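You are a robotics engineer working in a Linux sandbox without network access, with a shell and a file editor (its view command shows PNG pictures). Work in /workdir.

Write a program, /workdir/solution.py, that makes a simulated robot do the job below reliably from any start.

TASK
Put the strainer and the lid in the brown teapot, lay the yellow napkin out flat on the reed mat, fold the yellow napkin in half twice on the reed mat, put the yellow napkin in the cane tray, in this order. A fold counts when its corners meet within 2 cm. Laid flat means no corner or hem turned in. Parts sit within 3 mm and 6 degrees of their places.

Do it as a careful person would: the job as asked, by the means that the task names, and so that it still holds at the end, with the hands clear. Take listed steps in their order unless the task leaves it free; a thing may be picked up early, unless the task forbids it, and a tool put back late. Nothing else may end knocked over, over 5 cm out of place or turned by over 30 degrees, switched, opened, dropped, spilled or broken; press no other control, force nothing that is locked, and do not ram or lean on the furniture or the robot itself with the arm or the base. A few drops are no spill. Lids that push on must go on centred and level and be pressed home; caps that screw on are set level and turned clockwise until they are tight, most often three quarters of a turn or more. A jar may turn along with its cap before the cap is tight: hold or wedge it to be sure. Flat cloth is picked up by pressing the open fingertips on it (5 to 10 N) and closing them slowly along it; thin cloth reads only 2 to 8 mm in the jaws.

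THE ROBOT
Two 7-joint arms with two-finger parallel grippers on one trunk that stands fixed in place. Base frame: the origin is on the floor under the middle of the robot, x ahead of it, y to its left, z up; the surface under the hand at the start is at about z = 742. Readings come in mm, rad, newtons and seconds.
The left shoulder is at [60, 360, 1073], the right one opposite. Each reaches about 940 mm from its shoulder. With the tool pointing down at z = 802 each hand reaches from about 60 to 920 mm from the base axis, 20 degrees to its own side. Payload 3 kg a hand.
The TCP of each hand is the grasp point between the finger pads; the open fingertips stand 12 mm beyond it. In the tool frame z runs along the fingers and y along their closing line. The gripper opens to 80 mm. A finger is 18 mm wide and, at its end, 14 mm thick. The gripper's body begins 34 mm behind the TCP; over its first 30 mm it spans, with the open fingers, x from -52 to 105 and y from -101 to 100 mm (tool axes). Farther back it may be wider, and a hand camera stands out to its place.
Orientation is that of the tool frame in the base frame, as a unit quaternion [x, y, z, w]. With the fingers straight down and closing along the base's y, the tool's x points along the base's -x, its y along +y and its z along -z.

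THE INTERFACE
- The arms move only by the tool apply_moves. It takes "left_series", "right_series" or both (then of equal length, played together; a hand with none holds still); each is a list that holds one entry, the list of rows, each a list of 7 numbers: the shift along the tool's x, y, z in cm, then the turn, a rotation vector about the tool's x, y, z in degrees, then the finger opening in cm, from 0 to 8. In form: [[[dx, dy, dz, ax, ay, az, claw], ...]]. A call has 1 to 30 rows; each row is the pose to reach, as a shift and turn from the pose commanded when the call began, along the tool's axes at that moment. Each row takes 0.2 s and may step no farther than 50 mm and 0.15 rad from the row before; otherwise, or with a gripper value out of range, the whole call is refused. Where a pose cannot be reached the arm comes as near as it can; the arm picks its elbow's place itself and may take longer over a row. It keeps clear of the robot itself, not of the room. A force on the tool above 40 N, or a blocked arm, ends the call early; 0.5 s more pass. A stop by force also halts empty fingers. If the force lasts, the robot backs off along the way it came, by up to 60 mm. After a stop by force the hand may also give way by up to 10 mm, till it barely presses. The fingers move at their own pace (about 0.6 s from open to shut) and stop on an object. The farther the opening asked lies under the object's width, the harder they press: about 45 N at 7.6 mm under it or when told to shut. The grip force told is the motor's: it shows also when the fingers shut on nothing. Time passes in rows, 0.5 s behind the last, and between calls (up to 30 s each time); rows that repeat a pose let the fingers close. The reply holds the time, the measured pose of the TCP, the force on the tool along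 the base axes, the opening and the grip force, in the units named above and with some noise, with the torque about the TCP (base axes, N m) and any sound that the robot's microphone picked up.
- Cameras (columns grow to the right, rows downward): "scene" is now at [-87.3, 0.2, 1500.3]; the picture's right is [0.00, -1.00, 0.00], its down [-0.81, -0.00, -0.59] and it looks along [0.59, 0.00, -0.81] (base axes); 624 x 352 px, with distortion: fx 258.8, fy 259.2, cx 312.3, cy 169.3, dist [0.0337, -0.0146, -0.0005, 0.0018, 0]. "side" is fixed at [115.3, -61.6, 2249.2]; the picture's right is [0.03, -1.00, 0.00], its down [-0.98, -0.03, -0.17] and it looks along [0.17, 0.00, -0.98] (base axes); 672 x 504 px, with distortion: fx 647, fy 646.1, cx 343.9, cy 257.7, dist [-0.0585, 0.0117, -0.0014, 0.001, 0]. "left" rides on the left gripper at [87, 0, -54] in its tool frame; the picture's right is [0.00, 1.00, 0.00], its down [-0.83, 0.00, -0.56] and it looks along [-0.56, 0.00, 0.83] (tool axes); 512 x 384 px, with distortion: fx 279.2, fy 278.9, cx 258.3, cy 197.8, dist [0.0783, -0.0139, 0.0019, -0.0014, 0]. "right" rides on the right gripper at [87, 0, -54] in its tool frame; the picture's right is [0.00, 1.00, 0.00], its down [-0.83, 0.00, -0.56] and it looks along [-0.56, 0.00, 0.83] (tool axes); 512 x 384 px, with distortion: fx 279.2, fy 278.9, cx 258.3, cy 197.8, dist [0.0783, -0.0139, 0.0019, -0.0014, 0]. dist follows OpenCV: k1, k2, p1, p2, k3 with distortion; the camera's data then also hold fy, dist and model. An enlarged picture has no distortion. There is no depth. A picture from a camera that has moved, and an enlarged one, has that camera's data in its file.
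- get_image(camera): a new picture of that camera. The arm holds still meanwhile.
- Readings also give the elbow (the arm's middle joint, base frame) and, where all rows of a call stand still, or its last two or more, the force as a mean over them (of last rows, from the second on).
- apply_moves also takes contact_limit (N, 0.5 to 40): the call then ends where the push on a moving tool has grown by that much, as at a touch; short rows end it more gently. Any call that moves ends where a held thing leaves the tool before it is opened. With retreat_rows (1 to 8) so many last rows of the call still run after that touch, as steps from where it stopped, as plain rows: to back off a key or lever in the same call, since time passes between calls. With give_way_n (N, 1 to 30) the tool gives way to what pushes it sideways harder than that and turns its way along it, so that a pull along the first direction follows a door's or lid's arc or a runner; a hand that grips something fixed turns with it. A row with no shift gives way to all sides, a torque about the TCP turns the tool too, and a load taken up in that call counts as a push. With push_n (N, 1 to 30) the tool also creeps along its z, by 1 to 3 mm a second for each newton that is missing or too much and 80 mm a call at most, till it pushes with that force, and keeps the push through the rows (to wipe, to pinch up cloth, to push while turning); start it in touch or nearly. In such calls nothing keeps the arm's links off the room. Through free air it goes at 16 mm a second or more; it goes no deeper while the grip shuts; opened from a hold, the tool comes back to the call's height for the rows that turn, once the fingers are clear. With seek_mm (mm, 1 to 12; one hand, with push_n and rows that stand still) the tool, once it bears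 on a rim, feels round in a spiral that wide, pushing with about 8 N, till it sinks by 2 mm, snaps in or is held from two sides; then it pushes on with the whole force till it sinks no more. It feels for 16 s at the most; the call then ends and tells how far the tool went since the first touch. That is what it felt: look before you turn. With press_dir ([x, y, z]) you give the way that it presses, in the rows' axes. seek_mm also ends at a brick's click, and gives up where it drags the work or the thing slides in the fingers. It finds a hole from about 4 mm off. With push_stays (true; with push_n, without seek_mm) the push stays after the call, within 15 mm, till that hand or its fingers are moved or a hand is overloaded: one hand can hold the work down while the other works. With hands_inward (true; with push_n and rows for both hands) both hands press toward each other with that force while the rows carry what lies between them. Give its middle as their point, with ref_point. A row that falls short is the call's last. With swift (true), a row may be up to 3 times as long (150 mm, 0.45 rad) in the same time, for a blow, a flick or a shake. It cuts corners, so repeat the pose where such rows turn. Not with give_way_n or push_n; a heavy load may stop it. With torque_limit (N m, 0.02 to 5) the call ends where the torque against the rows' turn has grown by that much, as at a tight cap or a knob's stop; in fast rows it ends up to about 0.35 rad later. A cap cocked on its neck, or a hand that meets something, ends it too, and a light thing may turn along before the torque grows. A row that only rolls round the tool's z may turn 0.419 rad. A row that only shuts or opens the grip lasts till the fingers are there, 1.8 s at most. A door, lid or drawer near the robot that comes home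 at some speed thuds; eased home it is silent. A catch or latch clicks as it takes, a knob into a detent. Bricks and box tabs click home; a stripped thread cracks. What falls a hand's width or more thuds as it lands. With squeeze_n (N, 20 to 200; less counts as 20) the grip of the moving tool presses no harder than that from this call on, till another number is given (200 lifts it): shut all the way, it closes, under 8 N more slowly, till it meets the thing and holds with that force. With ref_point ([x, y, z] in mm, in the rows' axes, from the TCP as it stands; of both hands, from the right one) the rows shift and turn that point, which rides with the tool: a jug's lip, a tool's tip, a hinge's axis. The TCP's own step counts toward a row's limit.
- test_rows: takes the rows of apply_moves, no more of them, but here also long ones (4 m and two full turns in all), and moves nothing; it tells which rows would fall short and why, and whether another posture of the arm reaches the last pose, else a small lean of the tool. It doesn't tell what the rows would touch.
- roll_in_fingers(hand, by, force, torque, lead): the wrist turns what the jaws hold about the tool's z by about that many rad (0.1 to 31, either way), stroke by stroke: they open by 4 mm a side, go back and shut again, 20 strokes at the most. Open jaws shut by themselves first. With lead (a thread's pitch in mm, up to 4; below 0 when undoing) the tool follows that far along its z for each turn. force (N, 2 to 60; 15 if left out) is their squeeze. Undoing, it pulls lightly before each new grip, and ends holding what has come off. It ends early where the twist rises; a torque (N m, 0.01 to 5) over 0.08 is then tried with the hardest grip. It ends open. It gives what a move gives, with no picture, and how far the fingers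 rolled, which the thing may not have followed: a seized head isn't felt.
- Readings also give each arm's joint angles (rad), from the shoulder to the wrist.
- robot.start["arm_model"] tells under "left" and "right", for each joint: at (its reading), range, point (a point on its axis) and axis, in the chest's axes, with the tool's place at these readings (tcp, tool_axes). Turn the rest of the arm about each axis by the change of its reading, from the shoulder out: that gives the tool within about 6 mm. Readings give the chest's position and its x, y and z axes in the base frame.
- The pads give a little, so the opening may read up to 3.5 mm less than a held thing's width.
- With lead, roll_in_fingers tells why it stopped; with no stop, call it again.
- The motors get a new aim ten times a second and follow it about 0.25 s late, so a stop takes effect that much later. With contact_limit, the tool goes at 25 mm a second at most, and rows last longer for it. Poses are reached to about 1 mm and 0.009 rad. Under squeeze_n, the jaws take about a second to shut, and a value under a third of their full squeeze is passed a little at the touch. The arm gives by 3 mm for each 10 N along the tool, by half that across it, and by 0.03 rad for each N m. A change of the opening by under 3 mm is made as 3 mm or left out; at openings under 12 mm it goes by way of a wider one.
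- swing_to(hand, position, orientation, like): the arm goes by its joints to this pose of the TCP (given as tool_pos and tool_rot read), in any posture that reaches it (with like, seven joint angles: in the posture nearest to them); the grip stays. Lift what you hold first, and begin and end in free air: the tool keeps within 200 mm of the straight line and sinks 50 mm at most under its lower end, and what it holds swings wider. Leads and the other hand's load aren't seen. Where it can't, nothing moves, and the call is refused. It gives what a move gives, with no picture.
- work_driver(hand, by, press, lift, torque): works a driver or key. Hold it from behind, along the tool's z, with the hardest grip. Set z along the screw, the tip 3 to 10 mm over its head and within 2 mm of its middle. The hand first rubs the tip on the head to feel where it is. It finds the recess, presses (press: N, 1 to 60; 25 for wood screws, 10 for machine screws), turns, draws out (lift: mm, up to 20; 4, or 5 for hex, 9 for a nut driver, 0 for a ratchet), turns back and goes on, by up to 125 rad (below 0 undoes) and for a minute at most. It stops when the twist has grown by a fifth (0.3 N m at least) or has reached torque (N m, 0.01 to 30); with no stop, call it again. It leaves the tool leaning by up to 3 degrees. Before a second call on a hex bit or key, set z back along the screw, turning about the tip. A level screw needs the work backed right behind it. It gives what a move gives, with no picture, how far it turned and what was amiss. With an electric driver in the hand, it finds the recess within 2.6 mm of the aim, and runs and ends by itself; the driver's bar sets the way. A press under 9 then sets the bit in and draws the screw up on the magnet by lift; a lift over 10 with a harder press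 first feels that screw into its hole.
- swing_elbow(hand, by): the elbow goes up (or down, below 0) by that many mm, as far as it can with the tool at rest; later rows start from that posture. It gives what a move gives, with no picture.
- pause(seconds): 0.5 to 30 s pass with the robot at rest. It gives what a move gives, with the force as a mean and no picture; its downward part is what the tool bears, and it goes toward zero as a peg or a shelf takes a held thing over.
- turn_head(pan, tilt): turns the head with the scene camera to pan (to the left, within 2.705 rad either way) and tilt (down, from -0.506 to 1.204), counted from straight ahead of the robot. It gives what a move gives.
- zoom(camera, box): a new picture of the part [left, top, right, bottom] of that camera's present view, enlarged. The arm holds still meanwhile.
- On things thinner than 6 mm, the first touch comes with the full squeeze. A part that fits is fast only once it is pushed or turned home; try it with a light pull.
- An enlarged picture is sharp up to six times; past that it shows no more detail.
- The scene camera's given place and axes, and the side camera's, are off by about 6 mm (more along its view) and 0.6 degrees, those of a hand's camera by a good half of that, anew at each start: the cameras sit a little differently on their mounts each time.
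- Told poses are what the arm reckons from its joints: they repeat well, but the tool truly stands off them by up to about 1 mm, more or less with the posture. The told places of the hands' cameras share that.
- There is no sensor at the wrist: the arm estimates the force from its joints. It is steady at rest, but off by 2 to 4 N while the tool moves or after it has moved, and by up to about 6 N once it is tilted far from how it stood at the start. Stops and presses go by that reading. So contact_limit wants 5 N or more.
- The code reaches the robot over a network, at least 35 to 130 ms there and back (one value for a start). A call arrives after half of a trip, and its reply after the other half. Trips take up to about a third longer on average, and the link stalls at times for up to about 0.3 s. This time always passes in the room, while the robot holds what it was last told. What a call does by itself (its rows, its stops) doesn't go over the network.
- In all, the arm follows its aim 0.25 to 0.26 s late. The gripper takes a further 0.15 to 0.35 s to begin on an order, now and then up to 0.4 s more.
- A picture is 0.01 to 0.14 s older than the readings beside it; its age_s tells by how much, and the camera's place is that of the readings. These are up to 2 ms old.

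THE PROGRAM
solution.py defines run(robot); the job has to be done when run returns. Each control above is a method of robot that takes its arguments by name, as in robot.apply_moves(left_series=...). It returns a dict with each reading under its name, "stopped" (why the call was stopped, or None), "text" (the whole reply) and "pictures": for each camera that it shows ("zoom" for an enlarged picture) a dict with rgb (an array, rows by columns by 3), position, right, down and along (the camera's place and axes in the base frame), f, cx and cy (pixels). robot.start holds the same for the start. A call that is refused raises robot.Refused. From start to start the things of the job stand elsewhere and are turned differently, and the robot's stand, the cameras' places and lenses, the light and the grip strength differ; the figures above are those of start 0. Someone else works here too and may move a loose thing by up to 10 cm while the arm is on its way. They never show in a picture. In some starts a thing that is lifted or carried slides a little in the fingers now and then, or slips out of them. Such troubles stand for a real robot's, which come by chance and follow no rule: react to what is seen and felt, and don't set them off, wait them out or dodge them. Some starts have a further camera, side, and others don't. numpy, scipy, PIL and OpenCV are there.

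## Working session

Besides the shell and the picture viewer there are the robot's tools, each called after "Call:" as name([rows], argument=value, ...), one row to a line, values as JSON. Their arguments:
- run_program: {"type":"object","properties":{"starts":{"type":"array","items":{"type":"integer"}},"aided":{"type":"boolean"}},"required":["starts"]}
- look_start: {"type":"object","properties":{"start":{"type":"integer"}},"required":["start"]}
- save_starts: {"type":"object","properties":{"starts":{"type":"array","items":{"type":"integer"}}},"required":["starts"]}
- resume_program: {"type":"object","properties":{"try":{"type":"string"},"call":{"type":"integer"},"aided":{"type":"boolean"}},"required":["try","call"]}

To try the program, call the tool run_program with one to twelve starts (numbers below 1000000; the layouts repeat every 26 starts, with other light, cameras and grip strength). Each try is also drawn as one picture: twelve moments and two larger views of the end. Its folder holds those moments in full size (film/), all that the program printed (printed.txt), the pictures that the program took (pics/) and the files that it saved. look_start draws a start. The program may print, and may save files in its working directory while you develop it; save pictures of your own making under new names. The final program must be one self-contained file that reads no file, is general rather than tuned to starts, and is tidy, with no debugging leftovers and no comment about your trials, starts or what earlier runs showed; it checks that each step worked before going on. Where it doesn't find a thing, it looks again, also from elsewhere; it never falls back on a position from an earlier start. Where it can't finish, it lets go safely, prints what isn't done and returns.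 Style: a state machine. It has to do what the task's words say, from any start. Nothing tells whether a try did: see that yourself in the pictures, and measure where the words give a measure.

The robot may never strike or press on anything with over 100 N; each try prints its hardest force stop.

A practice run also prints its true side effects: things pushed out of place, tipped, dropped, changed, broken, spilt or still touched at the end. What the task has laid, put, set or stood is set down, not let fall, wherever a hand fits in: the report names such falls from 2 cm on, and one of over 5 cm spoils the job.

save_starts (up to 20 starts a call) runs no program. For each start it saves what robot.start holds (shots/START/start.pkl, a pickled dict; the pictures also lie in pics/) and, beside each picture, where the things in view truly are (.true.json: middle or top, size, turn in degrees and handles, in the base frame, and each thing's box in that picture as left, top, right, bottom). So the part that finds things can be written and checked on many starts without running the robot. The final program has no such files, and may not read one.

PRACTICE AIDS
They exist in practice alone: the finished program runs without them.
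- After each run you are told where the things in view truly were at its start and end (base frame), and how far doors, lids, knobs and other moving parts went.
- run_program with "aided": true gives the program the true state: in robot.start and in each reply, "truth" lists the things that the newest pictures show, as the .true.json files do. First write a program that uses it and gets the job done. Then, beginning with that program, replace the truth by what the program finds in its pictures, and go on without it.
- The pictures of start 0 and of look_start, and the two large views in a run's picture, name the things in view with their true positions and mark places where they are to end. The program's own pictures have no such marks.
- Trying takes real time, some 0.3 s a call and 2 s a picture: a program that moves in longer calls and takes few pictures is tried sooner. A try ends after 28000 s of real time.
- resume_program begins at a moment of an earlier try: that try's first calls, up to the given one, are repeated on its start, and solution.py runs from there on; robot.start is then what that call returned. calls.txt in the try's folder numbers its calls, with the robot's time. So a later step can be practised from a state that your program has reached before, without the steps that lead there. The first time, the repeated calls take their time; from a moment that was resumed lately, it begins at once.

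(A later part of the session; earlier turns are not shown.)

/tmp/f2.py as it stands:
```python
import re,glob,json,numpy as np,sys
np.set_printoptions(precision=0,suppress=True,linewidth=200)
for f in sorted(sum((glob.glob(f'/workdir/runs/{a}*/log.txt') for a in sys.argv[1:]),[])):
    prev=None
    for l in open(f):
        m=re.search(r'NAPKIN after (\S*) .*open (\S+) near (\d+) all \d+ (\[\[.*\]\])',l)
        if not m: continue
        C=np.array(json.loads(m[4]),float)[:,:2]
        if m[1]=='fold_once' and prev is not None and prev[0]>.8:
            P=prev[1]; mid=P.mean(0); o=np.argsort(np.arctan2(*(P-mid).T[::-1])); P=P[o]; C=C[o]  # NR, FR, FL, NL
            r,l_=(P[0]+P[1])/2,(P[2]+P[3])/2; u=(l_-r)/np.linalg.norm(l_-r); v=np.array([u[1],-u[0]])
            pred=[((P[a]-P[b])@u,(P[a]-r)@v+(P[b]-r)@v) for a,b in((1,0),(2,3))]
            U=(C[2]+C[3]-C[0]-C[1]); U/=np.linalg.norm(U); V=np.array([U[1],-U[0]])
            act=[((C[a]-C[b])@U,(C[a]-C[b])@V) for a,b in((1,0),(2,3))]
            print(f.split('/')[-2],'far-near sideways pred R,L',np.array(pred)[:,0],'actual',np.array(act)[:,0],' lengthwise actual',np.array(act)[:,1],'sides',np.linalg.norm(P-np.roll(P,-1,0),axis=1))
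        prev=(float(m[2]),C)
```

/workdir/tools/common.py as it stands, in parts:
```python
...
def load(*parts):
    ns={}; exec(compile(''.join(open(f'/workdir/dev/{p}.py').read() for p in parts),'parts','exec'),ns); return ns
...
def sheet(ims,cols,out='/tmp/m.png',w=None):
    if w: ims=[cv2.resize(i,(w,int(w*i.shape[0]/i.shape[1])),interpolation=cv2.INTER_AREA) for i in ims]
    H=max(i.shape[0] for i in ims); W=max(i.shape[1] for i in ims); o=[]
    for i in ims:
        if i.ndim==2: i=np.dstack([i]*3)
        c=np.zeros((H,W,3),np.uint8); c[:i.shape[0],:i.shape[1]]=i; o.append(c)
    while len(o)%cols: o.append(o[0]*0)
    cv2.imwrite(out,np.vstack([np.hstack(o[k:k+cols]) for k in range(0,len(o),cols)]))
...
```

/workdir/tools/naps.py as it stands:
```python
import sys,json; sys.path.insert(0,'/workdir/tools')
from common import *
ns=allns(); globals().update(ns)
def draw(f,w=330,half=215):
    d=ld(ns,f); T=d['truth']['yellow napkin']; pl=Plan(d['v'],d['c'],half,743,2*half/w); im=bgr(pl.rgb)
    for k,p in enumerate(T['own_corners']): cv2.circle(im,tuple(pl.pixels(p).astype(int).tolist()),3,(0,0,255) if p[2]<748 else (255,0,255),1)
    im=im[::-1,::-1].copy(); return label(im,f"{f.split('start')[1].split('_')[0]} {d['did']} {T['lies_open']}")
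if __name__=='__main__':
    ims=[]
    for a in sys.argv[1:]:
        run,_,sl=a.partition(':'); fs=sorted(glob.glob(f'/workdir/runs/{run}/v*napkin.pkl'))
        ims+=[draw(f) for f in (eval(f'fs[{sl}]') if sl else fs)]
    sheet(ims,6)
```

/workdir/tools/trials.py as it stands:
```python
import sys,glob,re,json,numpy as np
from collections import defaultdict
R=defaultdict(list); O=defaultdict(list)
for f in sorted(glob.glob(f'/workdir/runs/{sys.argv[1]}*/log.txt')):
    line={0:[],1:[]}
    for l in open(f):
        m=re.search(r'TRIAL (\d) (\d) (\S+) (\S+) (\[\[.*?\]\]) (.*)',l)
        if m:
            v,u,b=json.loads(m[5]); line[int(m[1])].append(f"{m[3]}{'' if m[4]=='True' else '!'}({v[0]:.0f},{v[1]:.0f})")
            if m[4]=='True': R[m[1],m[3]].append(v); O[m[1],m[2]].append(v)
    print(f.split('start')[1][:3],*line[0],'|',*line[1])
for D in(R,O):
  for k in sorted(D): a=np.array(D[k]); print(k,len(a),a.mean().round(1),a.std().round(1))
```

```bash
cd /workdir; python3 tools/f2.py 080,081 | cut -c1-220; python3 tools/trials.py 081 | tail -22; grep -h "^PAST" runs/080_start165/solution.py runs/081_start177/solution.py; ls runs | cut -c1-3 | uniq -c | awk '$1>3{printf "%s(%s) ",$2,$1}'
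```

```text
080_165 R o (  3,  3) L (299) qn (  0,  9) qf ( -0, -2) | arc7 base (  3) v (  1,-38,-37) tip ( -2, -1) z ( -7,-13) | open base (  2) v (  3,-13,-28) | done base (  1) v (  3,  1,-15)
080_165 R o (  3,  2) L (293) qn (  5,  0) qf ( -3, -1) | arc7 base ( -2) v (  2,-23,-31) tip (  9,  1) z ( 21, -4) | open base ( -1) v (  4,  7,-14) | done base ( -3) v (  5,  8,  1)
080_166 R o (  3,  3) L (299) qn (  1,  1) qf ( -1, -7) | arc7 base (  1) v ( -1,-33,-33) tip ( -1, -1) z (  8, -2) | open base (  3) v (  1,  3,-10) | done base (  1) v (  1,  9, -7)
080_166 R o (  7,  3) L (300) qn (  3,  3) qf ( -1,-10) | arc7 base (  6) v ( -7,-38,-39) tip ( -1, -2) z ( -2,  4) | open base ( 13) v ( -3,-21,-19) | done base ( 10) v ( -2,-12,-12)
080_167 R o (  8,  3) L (303) qn ( -3,  3) qf ( -4,-11) | arc7 base (  6) v ( -5,-38,-38) tip ( -1, -1) z ( -2, -0) | open base (  9) v ( -7,-28,-24) | done base (  8) v ( -6, -9,-11)
080_168 L o (  3,  2) L (291) qn ( -6, 10) qf ( -3, -5) | arc7 base ( -3) v (  4,-33,-31) tip ( -0,  1) z (-12,-13) | open base ( -8) v (  4, -7,-20) | done base (-10) v (  4, 26, 11)
080_169 R o (  2,  3) L (299) qn (  4,  1) qf ( -1, -5) | arc7 base (  4) v ( -6,-38,-37) tip ( -1, -0) z ( -9,-13) | open base ( -0) v ( -3,-18,-22) | done base ( -1) v ( -3, -7,-11)
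080_170 R o (  2,  3) L (296) qn (  0, -2) qf ( -3, -2) | arc7 base ( -1) v ( -0,-28,-28) tip ( -1, -0) z ( -6,-13) | open base ( -2) v (  1,  2, -3) | done base ( -6) v (  1, 15,  8)
080_171 L o (  3,  2) L (294) qn (  0, -1) qf ( -2, -3) | arc7 base ( 10) v ( -0,-43,-43) tip ( -1, -1) z ( -7, -9) | open base (  7) v (  1,-16,-29) | done base (  7) v (  1, -5,-14)
080_172 R o (  2,  2) L (290) qn ( -5,  3) qf ( -3, -6) | arc7 base ( 14) v ( -0,-64,-50) tip (-15, -0) z ( 18,-12) | open base ( 12) v (  4, -4,-34) | done base (  9) v (  5,  2,-15)
080_173 R o (  2,  2) L (299) qn (  2, -1) qf ( -2,  1) | arc7 base (  3) v (  1,-36,-36) tip ( -1, -0) z (  8, -5) | open base (  2) v (  2, -5,-16) | done base (  0) v (  1, -4, -7)
080_175 R o (  2,  2) L (303) qn (  6,  3) qf ( -2, -2) | arc7 base (  5) v ( -2,-36,-35) tip ( -1, -1) z ( 14, -4) | open base (  5) v ( -1,  3,-13) | done base (  3) v (  1,  4, -1)
080_176 R o (  2,  2) L (292) qn ( -1, -2) qf ( -4, -2) | arc7 base ( -2) v (  3,-31,-32) tip (  0, -0) z ( -1, -6) | open base ( -5) v (  3, -9,-15) | done base ( -7) v (  2,  6,  1)
081_178 R o (  2,  2) L (298) qn (  1,  4) qf ( -3, -7) | arc7 base (  4) v (-11,-31,-113) tip ( -2,-84) z (-13, -7) | open base (  4) v (-11,-22,-109) | done base (  2) v ( -5, -4,-102)
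081_179 R o (  3,  3) L (300) qn (  1,  5) qf ( -7, -2) | arc7 base ( -3) v (  8,-13,-12) tip ( -1,  0) z ( -2,-12) | open base ( -3) v ( 10, 22, -1) | done base ( -6) v ( 10, 27, 15)
081_180 R o (  3,  2) L (297) qn (  0,  3) qf (  7, -2) | arc7 base (  2) v ( -6,-30,-29) tip ( -1,  0) z ( -2, -7) | open base ( -1) v ( -6,  1, -6) | done base ( -5) v ( -5, 12, -5)
081_181 R o (  2,  3) L (297) qn (  1, -1) qf ( -6, -4) | arc7 base (  7) v (  3,-18,-18) tip (  0, -0) z ( -1,-13) | open base (  5) v (  4, 18,-19) | done base (  3) v (  5, 25, 25)
081_185 R o (  2,  3) L (301) qn (  0,  1) qf (  3, -3) | arc7 base (  7) v ( -2,-27,-26) tip ( -2, -0) z ( -2,-11) | open base (  3) v ( -3, 12,-12) | done base (  1) v ( -3, 15,  7)
081_187 L o (  2,  2) L (300) qn (  2,  2) qf (  1, -3) | arc7 base (  0) v ( -1,-26,-26) tip (  0,  0) z (  0,-12) | open base (  1) v (  0,  9,-16) | done base ( -2) v ( -1, 15,-12)
081_188 R o (  2,  2) L (299) qn (  2,  6) qf ( -6, -1) | arc7 base ( -2) v (  5,-19,-114) tip ( -1,-95) z (-11,-14) | open base ( -1) v (  5,-19,-112) | done base ( -3) v (  6, 21,-110)
187 C(3,5) B(0,5) D(3,5) B(4,0) B(1,-2) | F(1,3) B(1,3) C(0,1) D(-1,1) A(1,1) B(0,1)
188 F(2,3) B(1,0) C(1,3) B(4,0) B(-1,1) | C(0,0) D(-1,0) F(-1,0) A(0,1) B(-1,0) B(-0,0)
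('0', 'A') 4 2.7 2.7
('0', 'B') 23 1.0 2.5
('0', 'C') 8 1.4 2.6
('0', 'D') 5 3.3 3.9
('0', 'F') 8 1.3 1.8
('1', 'A') 7 2.2 2.2
('1', 'B') 14 0.5 2.0
('1', 'C') 7 1.1 1.6
('1', 'D') 7 1.5 2.4
('1', 'F') 7 2.1 1.9
('0', '0') 15 2.5 3.1
('0', '1') 11 1.3 2.4
('0', '2') 11 0.8 2.5
('0', '3') 11 1.0 2.5
('1', '0') 7 2.3 1.9
('1', '1') 7 1.6 2.8
('1', '2') 7 1.4 2.1
('1', '3') 7 1.0 1.4
('1', '4') 7 1.5 1.7
('1', '5') 7 0.2 2.0
PAST = (5.0, 5.0)         # mm that the edge is taken past the far end, since the flap draws back
PAST = (5.0, 12.0)        # mm that the edge is taken past the far end, since the flap draws back
004(6) 005(4) 006(9) 008(12) 009(12) 016(8) 017(12) 018(12) 020(12) 028(12) 034(12) 053(12) 054(12) 067(12) 080(12) 081(12) 082(12) 
```

```bash
cd /workdir; cat > /tmp/so.py <<'E'
import sys; sys.path.insert(0,'/workdir/tools')
from naps import *
ims=[]
for r in sys.argv[1].split(','):
    fs=sorted(glob.glob(f'/workdir/runs/{r}/v*napkin.pkl')); k=next(i for i,f in enumerate(fs) if pickle.load(open(f,'rb'))['did']=='start_over')
    row=[draw(f,280) for f in fs[k-1:k+6]]; ims+=row+[row[0]*0]*(7-len(row))
sheet(ims,7)
E
python3 /tmp/so.py 082_start208,082_start209,082_start213,082_start218,082_start221,082_start227; grep -h -A4 "STATE start_over" runs/08[12]*/log.txt | grep pinch | cut -c1-140
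```

```text
[250 545s 1505]    pinch True [(array([603., -33.]), -55, 0, 0)] [1.7]
[158 317s 909]    pinch True [(array([664.5,  86.8]), -6, 0, 0)] [1.8]
[257 558s 1706]    pinch True [(array([659. ,  14.5]), -58, 0, 0)] [2.7]
[210 464s 1516]    pinch True [(array([722.9, -81.9]), -55, 6, 0)] [1.8]
[197 459s 1437]    pinch False [(array([ 705.2, -109.1]), 28, 14, 0)] [0.0]
[294 584s 1740]    pinch True [(array([593.3, 107.8]), -2, 0, 0)] [8.7]
[250 549s 1497]    pinch True [(array([433.1, 126.8]), 44, 0, 0)] [8.4]
[218 442s 1136]    pinch True [(array([656.7,   7.1]), -55, 0, 0)] [3.2]
[158 312s 866]    pinch True [(array([664.1, 197.5]), 1, 0, 0)] [2.7]
[258 576s 1673]    pinch True [(array([671.4,  93.9]), 237, 0, 0)] [2.2]
[228 524s 1427]    pinch True [(array([730.5, -40.2]), -59, 0, 0)] [1.7]
[239 519s 1385]    pinch True [(array([ 391.1, -332. ]), -5, 0, 0)] [2.5]
[169 328s 914]    pinch True [(array([627.6, -14.5]), 228, 0, 0)] [7.1]
[262 508s 1701]    pinch True [(array([ 652.7, -434.9]), 2, 0, 0)] [2.1]
[213 472s 1346]    pinch True [(array([ 454.5, -350. ]), -2, 0, 0)] [1.8]
[217 489s 1359]    pinch True [(array([ 445.7, -227.5]), 0, 0, 0)] [2.8]
[240 432s 1464]    pinch True [(array([ 565.7, -532.9]), -2, 0, 0)] [1.6]
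[186 365s 1013]    pinch True [(array([ 459. , -283.4]), -5, 0, 0)] [8.3]
[198 414s 1019]    pinch False [(array([ 709.6, -306.3]), 446, 0, 0)] [0.0]
[215 442s 1262]    pinch True [(array([ 408.3, -379.8]), -4, 0, 0)] [1.7]
[195 363s 883]    pinch True [(array([619.5, -21.1]), -56, 0, 0)] [2.7]
[250 560s 1347]    pinch True [(array([607.1, -50. ]), -57, 0, 0)] [1.7]
```

View /tmp/m.png

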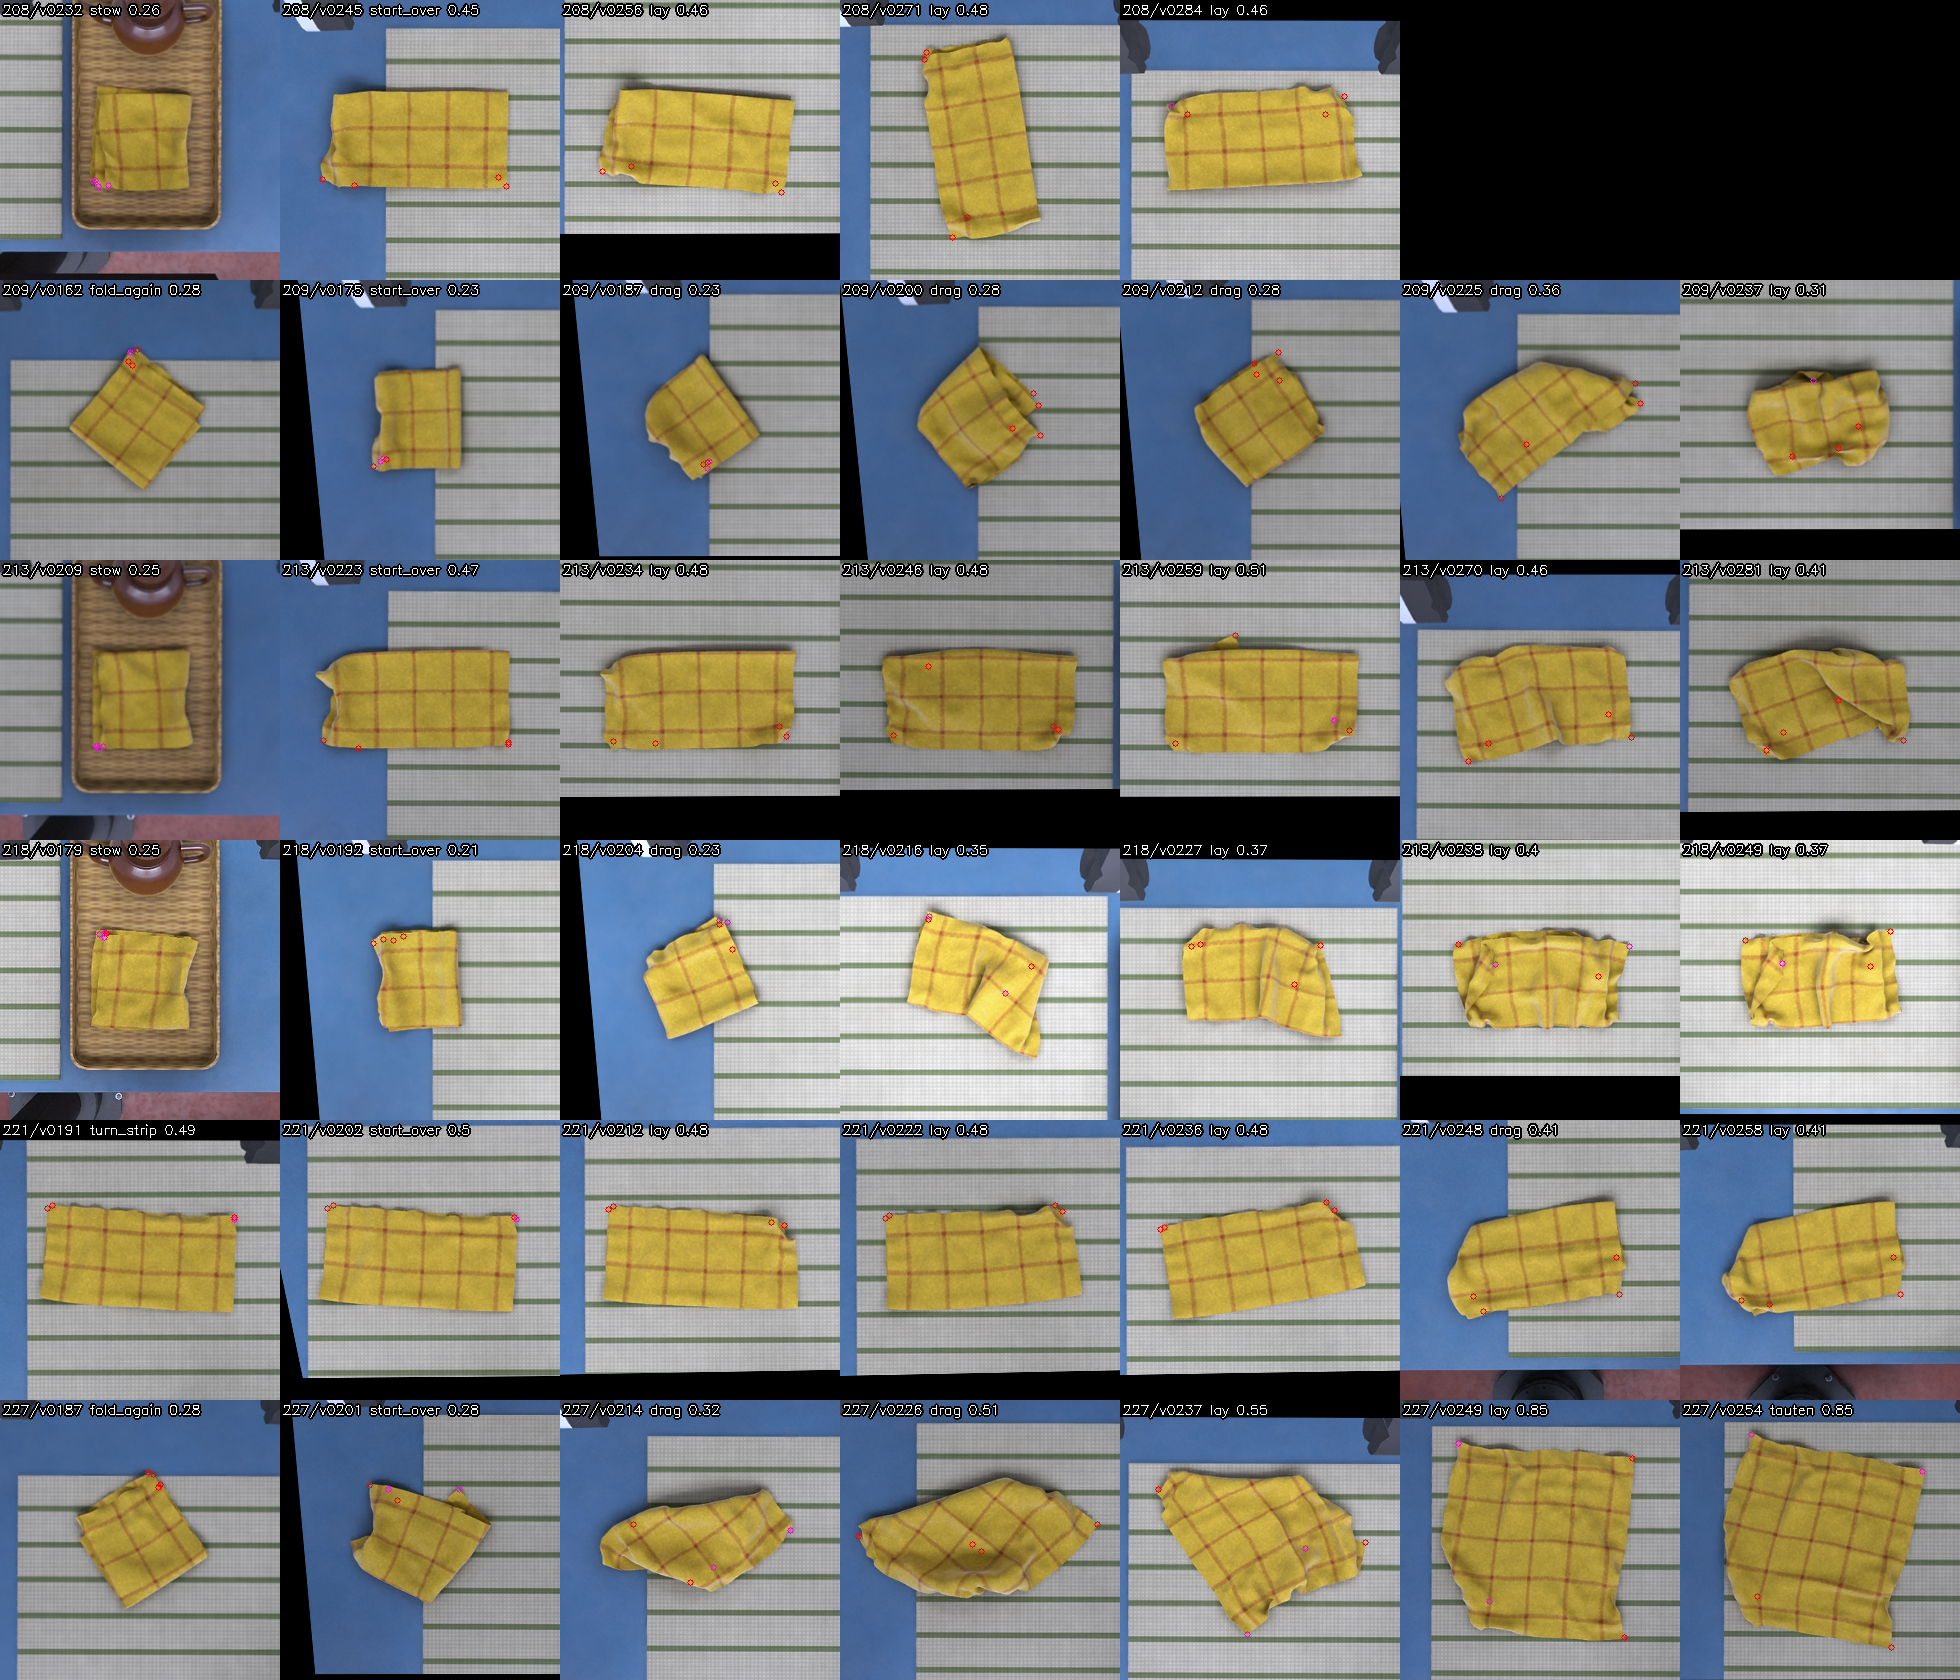

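```bash
cd /workdir; for f in runs/08[12]*/log.txt; do grep -A12 "STATE start_over" $f | grep -E "press|pinch|NAPKIN" | cut -d']' -f2- | sed -e 's/array//g' -e 's/box.*open/open/' | cut -c1-75 | tr '\n' ' '; echo; done | grep press; python3 tools/naps.py "082_start214:7:" ; grep -E "STOP|TEST|TEXT|move F|STATE" runs/082_start228/log.txt | tail -32 | head -22| cut -c1-200
```

```text
    press [(0.4, 7.1)]     pinch True [(([603., -33.]), -55, 0, 0)] [1.7]  NAPKIN after start_over area 42 open 0.41 near 197 all 278 [[552, 199, 741     press [(0.3, 8.3), (1.2, 8.0)]     pinch True [(([545.4, 205.6]), -49, 0, 0), (([532.7,   3.7]), 41, 0, 0)     press [(0.5, 6.4), (0.4, 6.7)] 
    press [(0.5, 3.9)]     pinch True [(([664.5,  86.8]), -6, 0, 0)] [1.8]  NAPKIN after start_over area 31 open 0.31 near 193 all 285 [[534, 10, 744]     press [(1.3, 7.3), (1.8, 13.6)]     pinch True [(([588. , 270.4]), -49, 0, 0), (([573. ,  50.4]), 41, 0, 0)     press [(1.4, 5.5), (2.9, 13.0)]     press [(1.0, 8.3)]     pinch True [(([659. ,  14.5]), -58, 0, 0)] [2.7]  NAPKIN after start_over area 24 open 0.24 near 98 all 174 [[594, 299, 741]     press [(1.2, 4.5)]     pinch True [(([593.2, 278. ]), -10, 0, 0)] [2.7]  NAPKIN after drag area 28 open 0.28 near 115 all 241 [[560, 283, 741], [55 
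    press [(-1.1, 1.6)]     pinch False [(([679.9, -57.8]), 30, 0, 0)] [0.0]  NAPKIN after start_over area 26 open 0.26 near 22 all 25 [[569, -440, 748]     press [(1.4, 9.3)]     pinch True [(([ 451.8, -470.4]), 50, 0, 0)] [2.2] 
    press [(1.1, 4.2)]     pinch True [(([722.9, -81.9]), -55, 6, 0)] [1.8]  NAPKIN after start_over area 41 open 0.4 near 178 all 281 [[621, -5, 743],     press [(-0.5, 6.3), (-0.1, 3.2)]     pinch True [(([584.2, 194.4]), -37, 0, 0), (([613.4, -11. ]), 53, 0, 0)     press [(-0.5, 0.2), (0.5, 3.8)] 
    press [(-1.1, 0.3)]     pinch False [(([ 705.2, -109.1]), 28, 14, 0)] [0.0]  NAPKIN after start_over area 27 open 0.26 near 8 all 35 [[656, -537, 758],     press [(1.3, 6.6)]     pinch True [(([ 548.7, -662.3]), 320, 0, 0)] [1.9] 
    press [(0.3, 8.4)]     pinch True [(([593.3, 107.8]), -2, 0, 0)] [8.7]  NAPKIN after start_over area 44 open 0.42 near 189 all 239 [[422, 132, 748     press [(-0.1, 3.7), (-0.0, 1.8)]     pinch True [(([556.7,  48.2]), -133, 14, 1), (([416.5,  43. ]), 2, 14,      press [(0.2, 4.2), (0.3, 3.8)] 
    press [(0.6, 3.6)]     pinch True [(([433.1, 126.8]), 44, 0, 0)] [8.4]  NAPKIN after start_over area 29 open 0.28 near 170 all 211 [[566, 233, 741     press [(0.6, 6.0), (2.4, 3.9)]     pinch True [(([479.5, 230.9]), -99, 14, 0), (([457. ,  81.8]), 126, 14,     press [(0.5, 6.1), (3.9, 9.4)] 
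    press [(1.7, 2.0)]     pinch True [(([656.7,   7.1]), -55, 0, 0)] [3.2]  NAPKIN after start_over area 43 open 0.43 near 9 all 258 [[622, 45, 745],      press [(0.8, 3.2), (0.9, 7.1)]     pinch True [(([602.1, 268.6]), -89, 0, 0), (([604. ,  63.7]), 46, 0, 1)     press [(1.2, 5.0), (0.8, 6.8)] 
    press [(0.4, 5.5)]     pinch True [(([664.1, 197.5]), 1, 0, 0)] [2.7]  NAPKIN after start_over area 42 open 0.41 near 66 all 245 [[644, 138, 750]     press [(1.3, 8.4), (0.9, 4.4)]     pinch True [(([605.2, 360.2]), -85, 0, 0), (([622.7, 154.5]), 50, 0, 1)     press [(-0.2, 4.2), (0.6, 4.4)]     press [(1.1, 4.7)]     pinch True [(([671.4,  93.9]), 237, 0, 0)] [2.2]  NAPKIN after start_over area 50 open 0.5 near 31 all 306 [[519, 106, 746],     press [(0.1, 2.6), (0.6, 4.5)]     pinch True [(([624.3, 344.1]), -92, 0, 0), (([616., 128.]), 43, 0, 1)]      press [(1.4, 4.9), (0.5, 3.9)] 
    press [(-0.5, 6.2)]     pinch True [(([730.5, -40.2]), -59, 0, 0)] [1.7]  NAPKIN after start_over area 43 open 0.42 near 246 all 265 [[626, 229, 741     press [(-0.7, 3.1), (-0.3, 2.7)]     pinch True [(([624.3, 190.8]), -87, 0, 0), (([636.8, -15. ]), 48, 0, 1)     press [(-1.0, 1.8), (-0.4, 0.6)] 
    press [(1.6, 10.3)]     pinch True [(([ 391.1, -332. ]), -5, 0, 0)] [2.5]  NAPKIN after start_over area 47 open 0.45 near 49 all 282 [[442, 16, 745],     press [(0.8, 5.0), (0.4, 5.6)]     pinch True [(([459.1, 244.1]), -89, 0, 0), (([461.3,  35.2]), 136, 0, 1     press [(0.9, 6.3), (0.7, 8.2)] 
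    press [(0.9, 5.4)]     pinch True [(([627.6, -14.5]), 228, 0, 0)] [7.1]  NAPKIN after start_over area 22 open 0.23 near 17 all 23 [[452, 286, 753],     press [(0.9, 6.7)]     pinch True [(([565.3, 266.4]), -42, 0, 0)] [4.8]  NAPKIN after drag area 22 open 0.23 near 13 all 20 [[417, 204, 751], [427, 
    press [(1.3, 6.3)]     pinch True [(([ 652.7, -434.9]), 2, 0, 0)] [2.1]  NAPKIN after start_over area 48 open 0.47 near 191 all 344 [[591, 6, 751],     press [(0.8, 5.7), (-0.1, 5.5)]     pinch True [(([517.6, -48.5]), -40, 14, 0), (([ 605.1, -122. ]), 185, 1 
    press [(1.9, 10.4)]     pinch True [(([ 454.5, -350. ]), -2, 0, 0)] [1.8]  NAPKIN after start_over area 44 open 0.44 near 178 all 350 [[612, 284, 745     press [(-0.1, 2.1), (-0.3, 4.1)]     pinch True [(([493.8,  35.3]), -40, 14, 0), (([580.8, -37.2]), 185, 14,     press [(0.1, 3.8), (-0.2, 6.3)] 
    press [(1.3, 7.5)]     pinch True [(([ 445.7, -227.5]), 0, 0, 0)] [2.8]  NAPKIN after start_over area 48 open 0.47 near 55 all 284 [[494, 347, 741]     press [(0.1, 8.7), (0.5, 4.4)]     pinch True [(([521. , 379.1]), -135, 0, 1), (([519.4, 138.2]), 135, 0,      press [(0.4, 8.3), (0.7, 4.3)] 
    press [(1.4, 7.1)]     pinch True [(([ 565.7, -532.9]), -2, 0, 0)] [1.6]  NAPKIN after start_over area 48 open 0.47 near 189 all 341 [[615, -260, 74     press [(0.3, 3.0), (0.4, 4.7)] 
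    press [(1.9, 7.1)]     pinch True [(([ 459. , -283.4]), -5, 0, 0)] [8.3]  NAPKIN after start_over area 21 open 0.21 near 17 all 47 [[615, 326, 741],     press [(2.2, 12.7)]     pinch True [(([501.2, 303.9]), 67, 0, 0)] [3.2]  NAPKIN after drag area 23 open 0.23 near 44 all 51 [[650, 243, 756], [647, 
    press [(0.8, 3.0)]     pinch False [(([ 709.6, -306.3]), 446, 0, 0)] [0.0]  NAPKIN after start_over area 51 open 0.5 near 11 all 290 [[763, -89, 743],     press [(1.9, 1.8), (0.8, 1.3)]     pinch False [(([ 738.7, -102.4]), -48, 14, 1), (([ 726.8, -346.3]), 42, 
    press [(2.0, 2.3)]     pinch True [(([ 408.3, -379.8]), -4, 0, 0)] [1.7]  NAPKIN after start_over area 40 open 0.4 near 228 all 347 [[565, 246, 741]     press [(0.4, 7.3), (-0.3, 4.7)]     pinch True [(([478. ,  -9.8]), -35, 20, 0), (([570.8, -74.2]), 190, 20, 
    press [(1.5, 8.0)]     pinch True [(([619.5, -21.1]), -56, 0, 0)] [2.7]  NAPKIN after start_over area 28 open 0.28 near 97 all 138 [[569, 203, 750]     press [(1.3, 11.1)]     pinch True [(([513.3,  75.2]), 186, 0, 0)] [2.0] 
    press [(2.2, 2.7)]     pinch True [(([607.1, -50. ]), -57, 0, 0)] [1.7]  NAPKIN after start_over area 33 open 0.33 near 149 all 211 [[507, -47, 743     press [(0.3, 2.7), (0.9, 11.9)] 
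[204 453s 1041] STATE spread
[206 459s 1050] STATE smooth
[206 459s 1050] STATE fold_once
[209 466s 1064]    STOP stopped in row 3 (right hand): the force on the tool passed its limit at 40 N (the reading [26.2, 25.8]
[209 466s 1064]    move False {'left': (0.0, 0.0), 'right': (0.0, 0.0)}
[210 468s 1068] STATE spread
[212 473s 1076] STATE smooth
[212 473s 1076] STATE fold_once
[221 500s 1173] STATE check_fold
[225 506s 1183] STATE turn_strip
[229 517s 1218] STATE check_fold
[232 522s 1226] STATE fold_again
[238 540s 1299]    STOP stopped in row 17 (left hand): the arm was blocked (arm near the other arm); the commanded [2.9, 2.9]
[238 540s 1299]    move False {'left': (0.0, 0.0), 'right': (0.0, 0.0)}
[239 541s 1304]    STOP stopped in row 2 (left hand): the arm was blocked (arm near the other arm); the commanded  [2.9, 2.9]
[239 541s 1304]    move False {'left': (0.0, 0.0), 'right': (0.0, 0.0)}
[240 542s 1311] STATE check_fold
[243 548s 1319] STATE start_over
[254 570s 1385] STATE spread
[256 573s 1394] STATE choose_hanging
[257 573s 1395] STATE lay
[266 595s 1490] STATE spread
```

View /tmp/m.png

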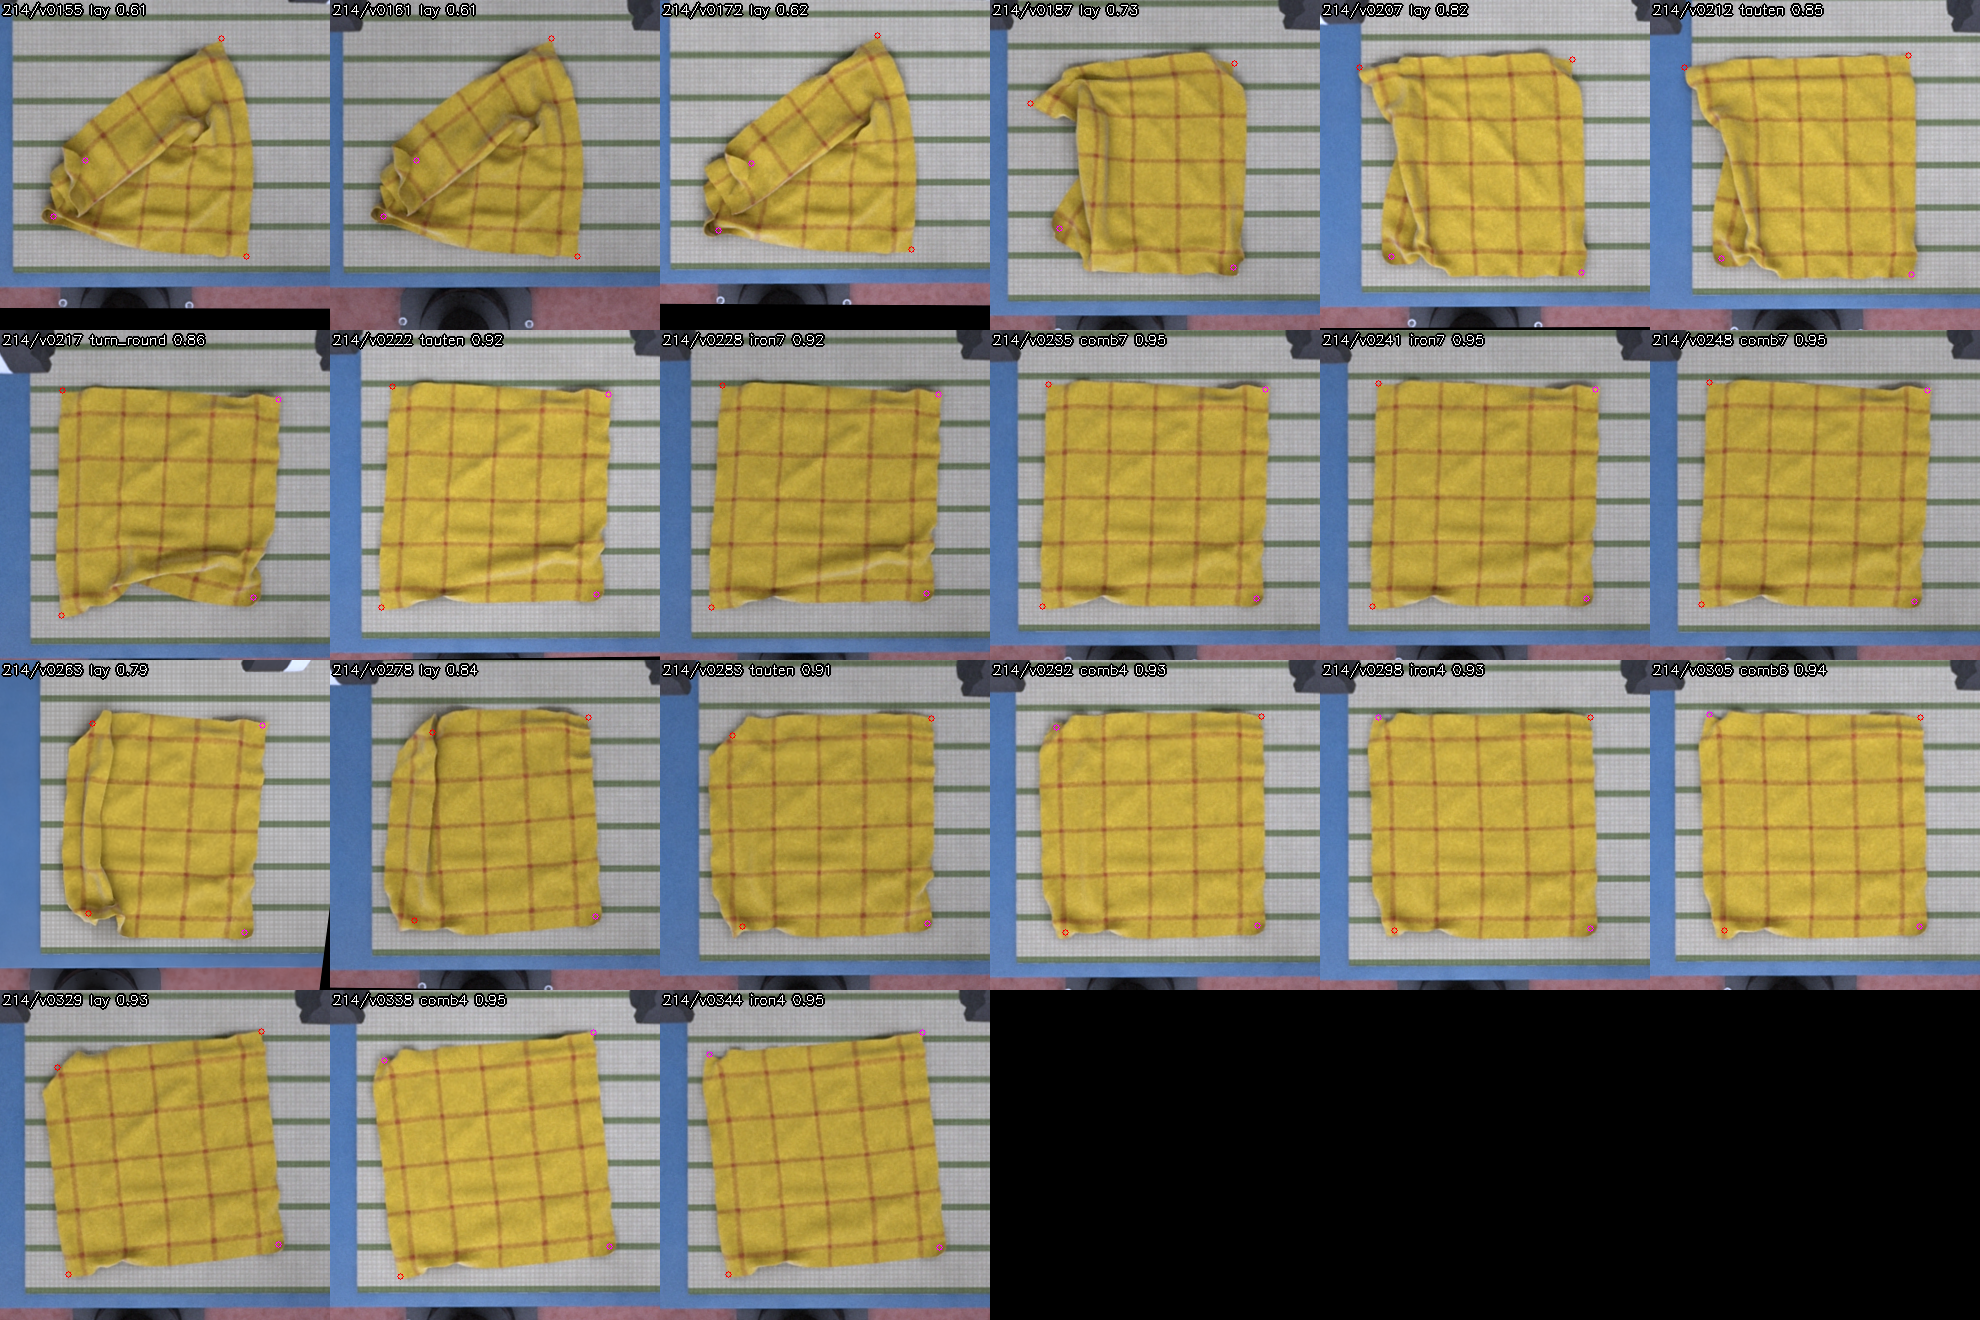

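```bash
cd /workdir; grep -vE "STAGE|gap|pot|see " runs/082_start221/log.txt | awk '/STATE fold_once/{p=1} p' | cut -c1-230 | head -24; echo ...; tail -22 runs/082_start221/log.txt | cut -c1-230; python3 tools/naps.py "082_start221:-5:" "082_start221:9:13" "082_start216:-6:" "082_start228:3:9"
```

```text
[173 354s 860] STATE fold_once
[173 354s 860]    QUAD [[472.9, -375.8], [766.4, -361.1], [754.7, -70.4], [460.2, -82.2]]
[176 364s 882]    SCOOP 0 True [-0.7  0.3  2.9] [ 0.7 -0.9  5.4] [4.0, 3.7] -> [-0.2 -4.4  4.1] [-1.9  2.1  4.9] {}
[177 364s 884]    left left False 1.7 [[460.8, -96.2], [-0.999, -0.045]]
[178 364s 885]    left right False 1.7 [[472.3, -361.8], [-0.999, -0.045]]
[179 366s 892]    move True {'left': (3.8, 0.005), 'right': (2.4, 0.004)}
[179 366s 892]    lift True [(1.7, 44.2), (1.7, 43.7)] open 0.88 near 255 all 384 [[497, -90, 780], [509, -368, 776], [762, -361, 743], [749, -70, 743]]
[182 380s 946]    move True {'left': (2.8, 0.006), 'right': (3.6, 0.008)}
[182 380s 946]    fold check_fold [ 687. -219.] [array([-1., -0.])]
[182 380s 946] STATE check_fold
[184 385s 952] NAPKIN after fold_once area 51 box [151.1 301.7] flaws  open 0.5 near 11 all 290 [[753, -75, 743], [767, -358, 754], [766, -359, 743], [747, -70, 743]] 
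[185 385s 953] STATE turn_strip
[189 398s 988]    slide True [ 687.1 -219.7] 94.01824966580374 [-71.   19.7] -61.01824966580374
[189 398s 988] STATE check_fold
[190 403s 995]    move True {'right': (3.7, 0.004), 'left': (1.2, 0.003)}
[191 403s 996] NAPKIN after turn_strip area 51 box [150.3 297.2] flaws  open 0.49 near 11 all 288 [[763, -89, 743], [741, -368, 754], [744, -368, 743], [758, -81, 743]] 
[192 403s 997] STATE start_over
[195 410s 1008]    press [(0.8, 3.0)]
[198 414s 1019]    lift True [(0.0, 34.0)] 
[198 414s 1019]    pinch False [(array([ 709.6, -306.3]), 446, 0, 0)] [0.0]
[200 416s 1027] STATE spread
[201 421s 1031]    move True {'right': (3.6, 0.008), 'left': (1.2, 0.003)}
[202 421s 1033] NAPKIN after start_over area 51 box [149.1 299.3] flaws  open 0.5 near 11 all 290 [[763, -89, 743], [741, -370, 753], [745, -368, 743], [758, -81, 743]] 
[202 421s 1033] STATE choose_hanging
...
[288 592s 1561] STATE centre
[291 600s 1578]    move True {'left': (3.7, 0.001), 'right': (3.6, 0.008)}
[291 600s 1578]    slide True [ 634.9 -244.4] 89.60566522659684 [70.9 15.8]
[291 600s 1578] STATE spread
[293 604s 1584] NAPKIN after centre area 93 box [285.1 294.6] flaws [-7.9 -7.3 -7.5 -6.6 -8.2 -8.2 31.4 15. ] open 0.92 near 263 all 386 [[424, -381, 720], [435, -131, 741], [696, -109, 750], [684, -391, 756]] L[244 287 294 302 37
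[293 604s 1584] STATE smooth
[293 604s 1584] STATE centre
[296 613s 1599]    move True {'left': (3.6, 0.005), 'right': (3.2, 0.006)}
[296 613s 1599]    slide True [ 641.4 -239.8] 93.70961681013019 [64.8 17.1]
[296 613s 1599] STATE spread
[297 618s 1604]    move True {'right': (3.6, 0.005), 'left': (1.8, 0.004)}
[298 618s 1606] NAPKIN after centre area 97 box [292.8 294.7] flaws [ 3.1 -8.2 -8.  -6.7 -9.5 -7.3 30.1 -2.3] open 0.93 near 275 all 397 [[423, -389, 729], [437, -135, 742], [698, -104, 750], [697, -387, 756]] L[285 285 289 298 40
[298 618s 1606] STATE smooth
[298 618s 1606] STATE centre
[301 626s 1621]    slide True [ 639.  -242.8] 91.56492968050469 [66.9 17. ]
[301 626s 1621] STATE spread
[303 632s 1628]    SWING left True
[304 632s 1629] NAPKIN after centre area 98 box [295.2 299.2] flaws [-3.7 -7.6 -8.4 -6.7 -9.7 -7.1 31.3  0.7] open 0.95 near 284 all 406 [[425, -397, 741], [438, -139, 744], [699, -98, 750], [710, -382, 756]] L[289 286 293 299 408
[304 632s 1629] STATE smooth
[304 632s 1629] STATE centre
[307 640s 1645]    slide True [ 643.9 -240.5] 93.61439790391388 [62.  17.7]
[308 644s 1650] END 2 open 0.95 near 282 all 407 [[449, -359, 743], [487, -102, 750], [753, -88, 749], [730, -376, 755]]
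```

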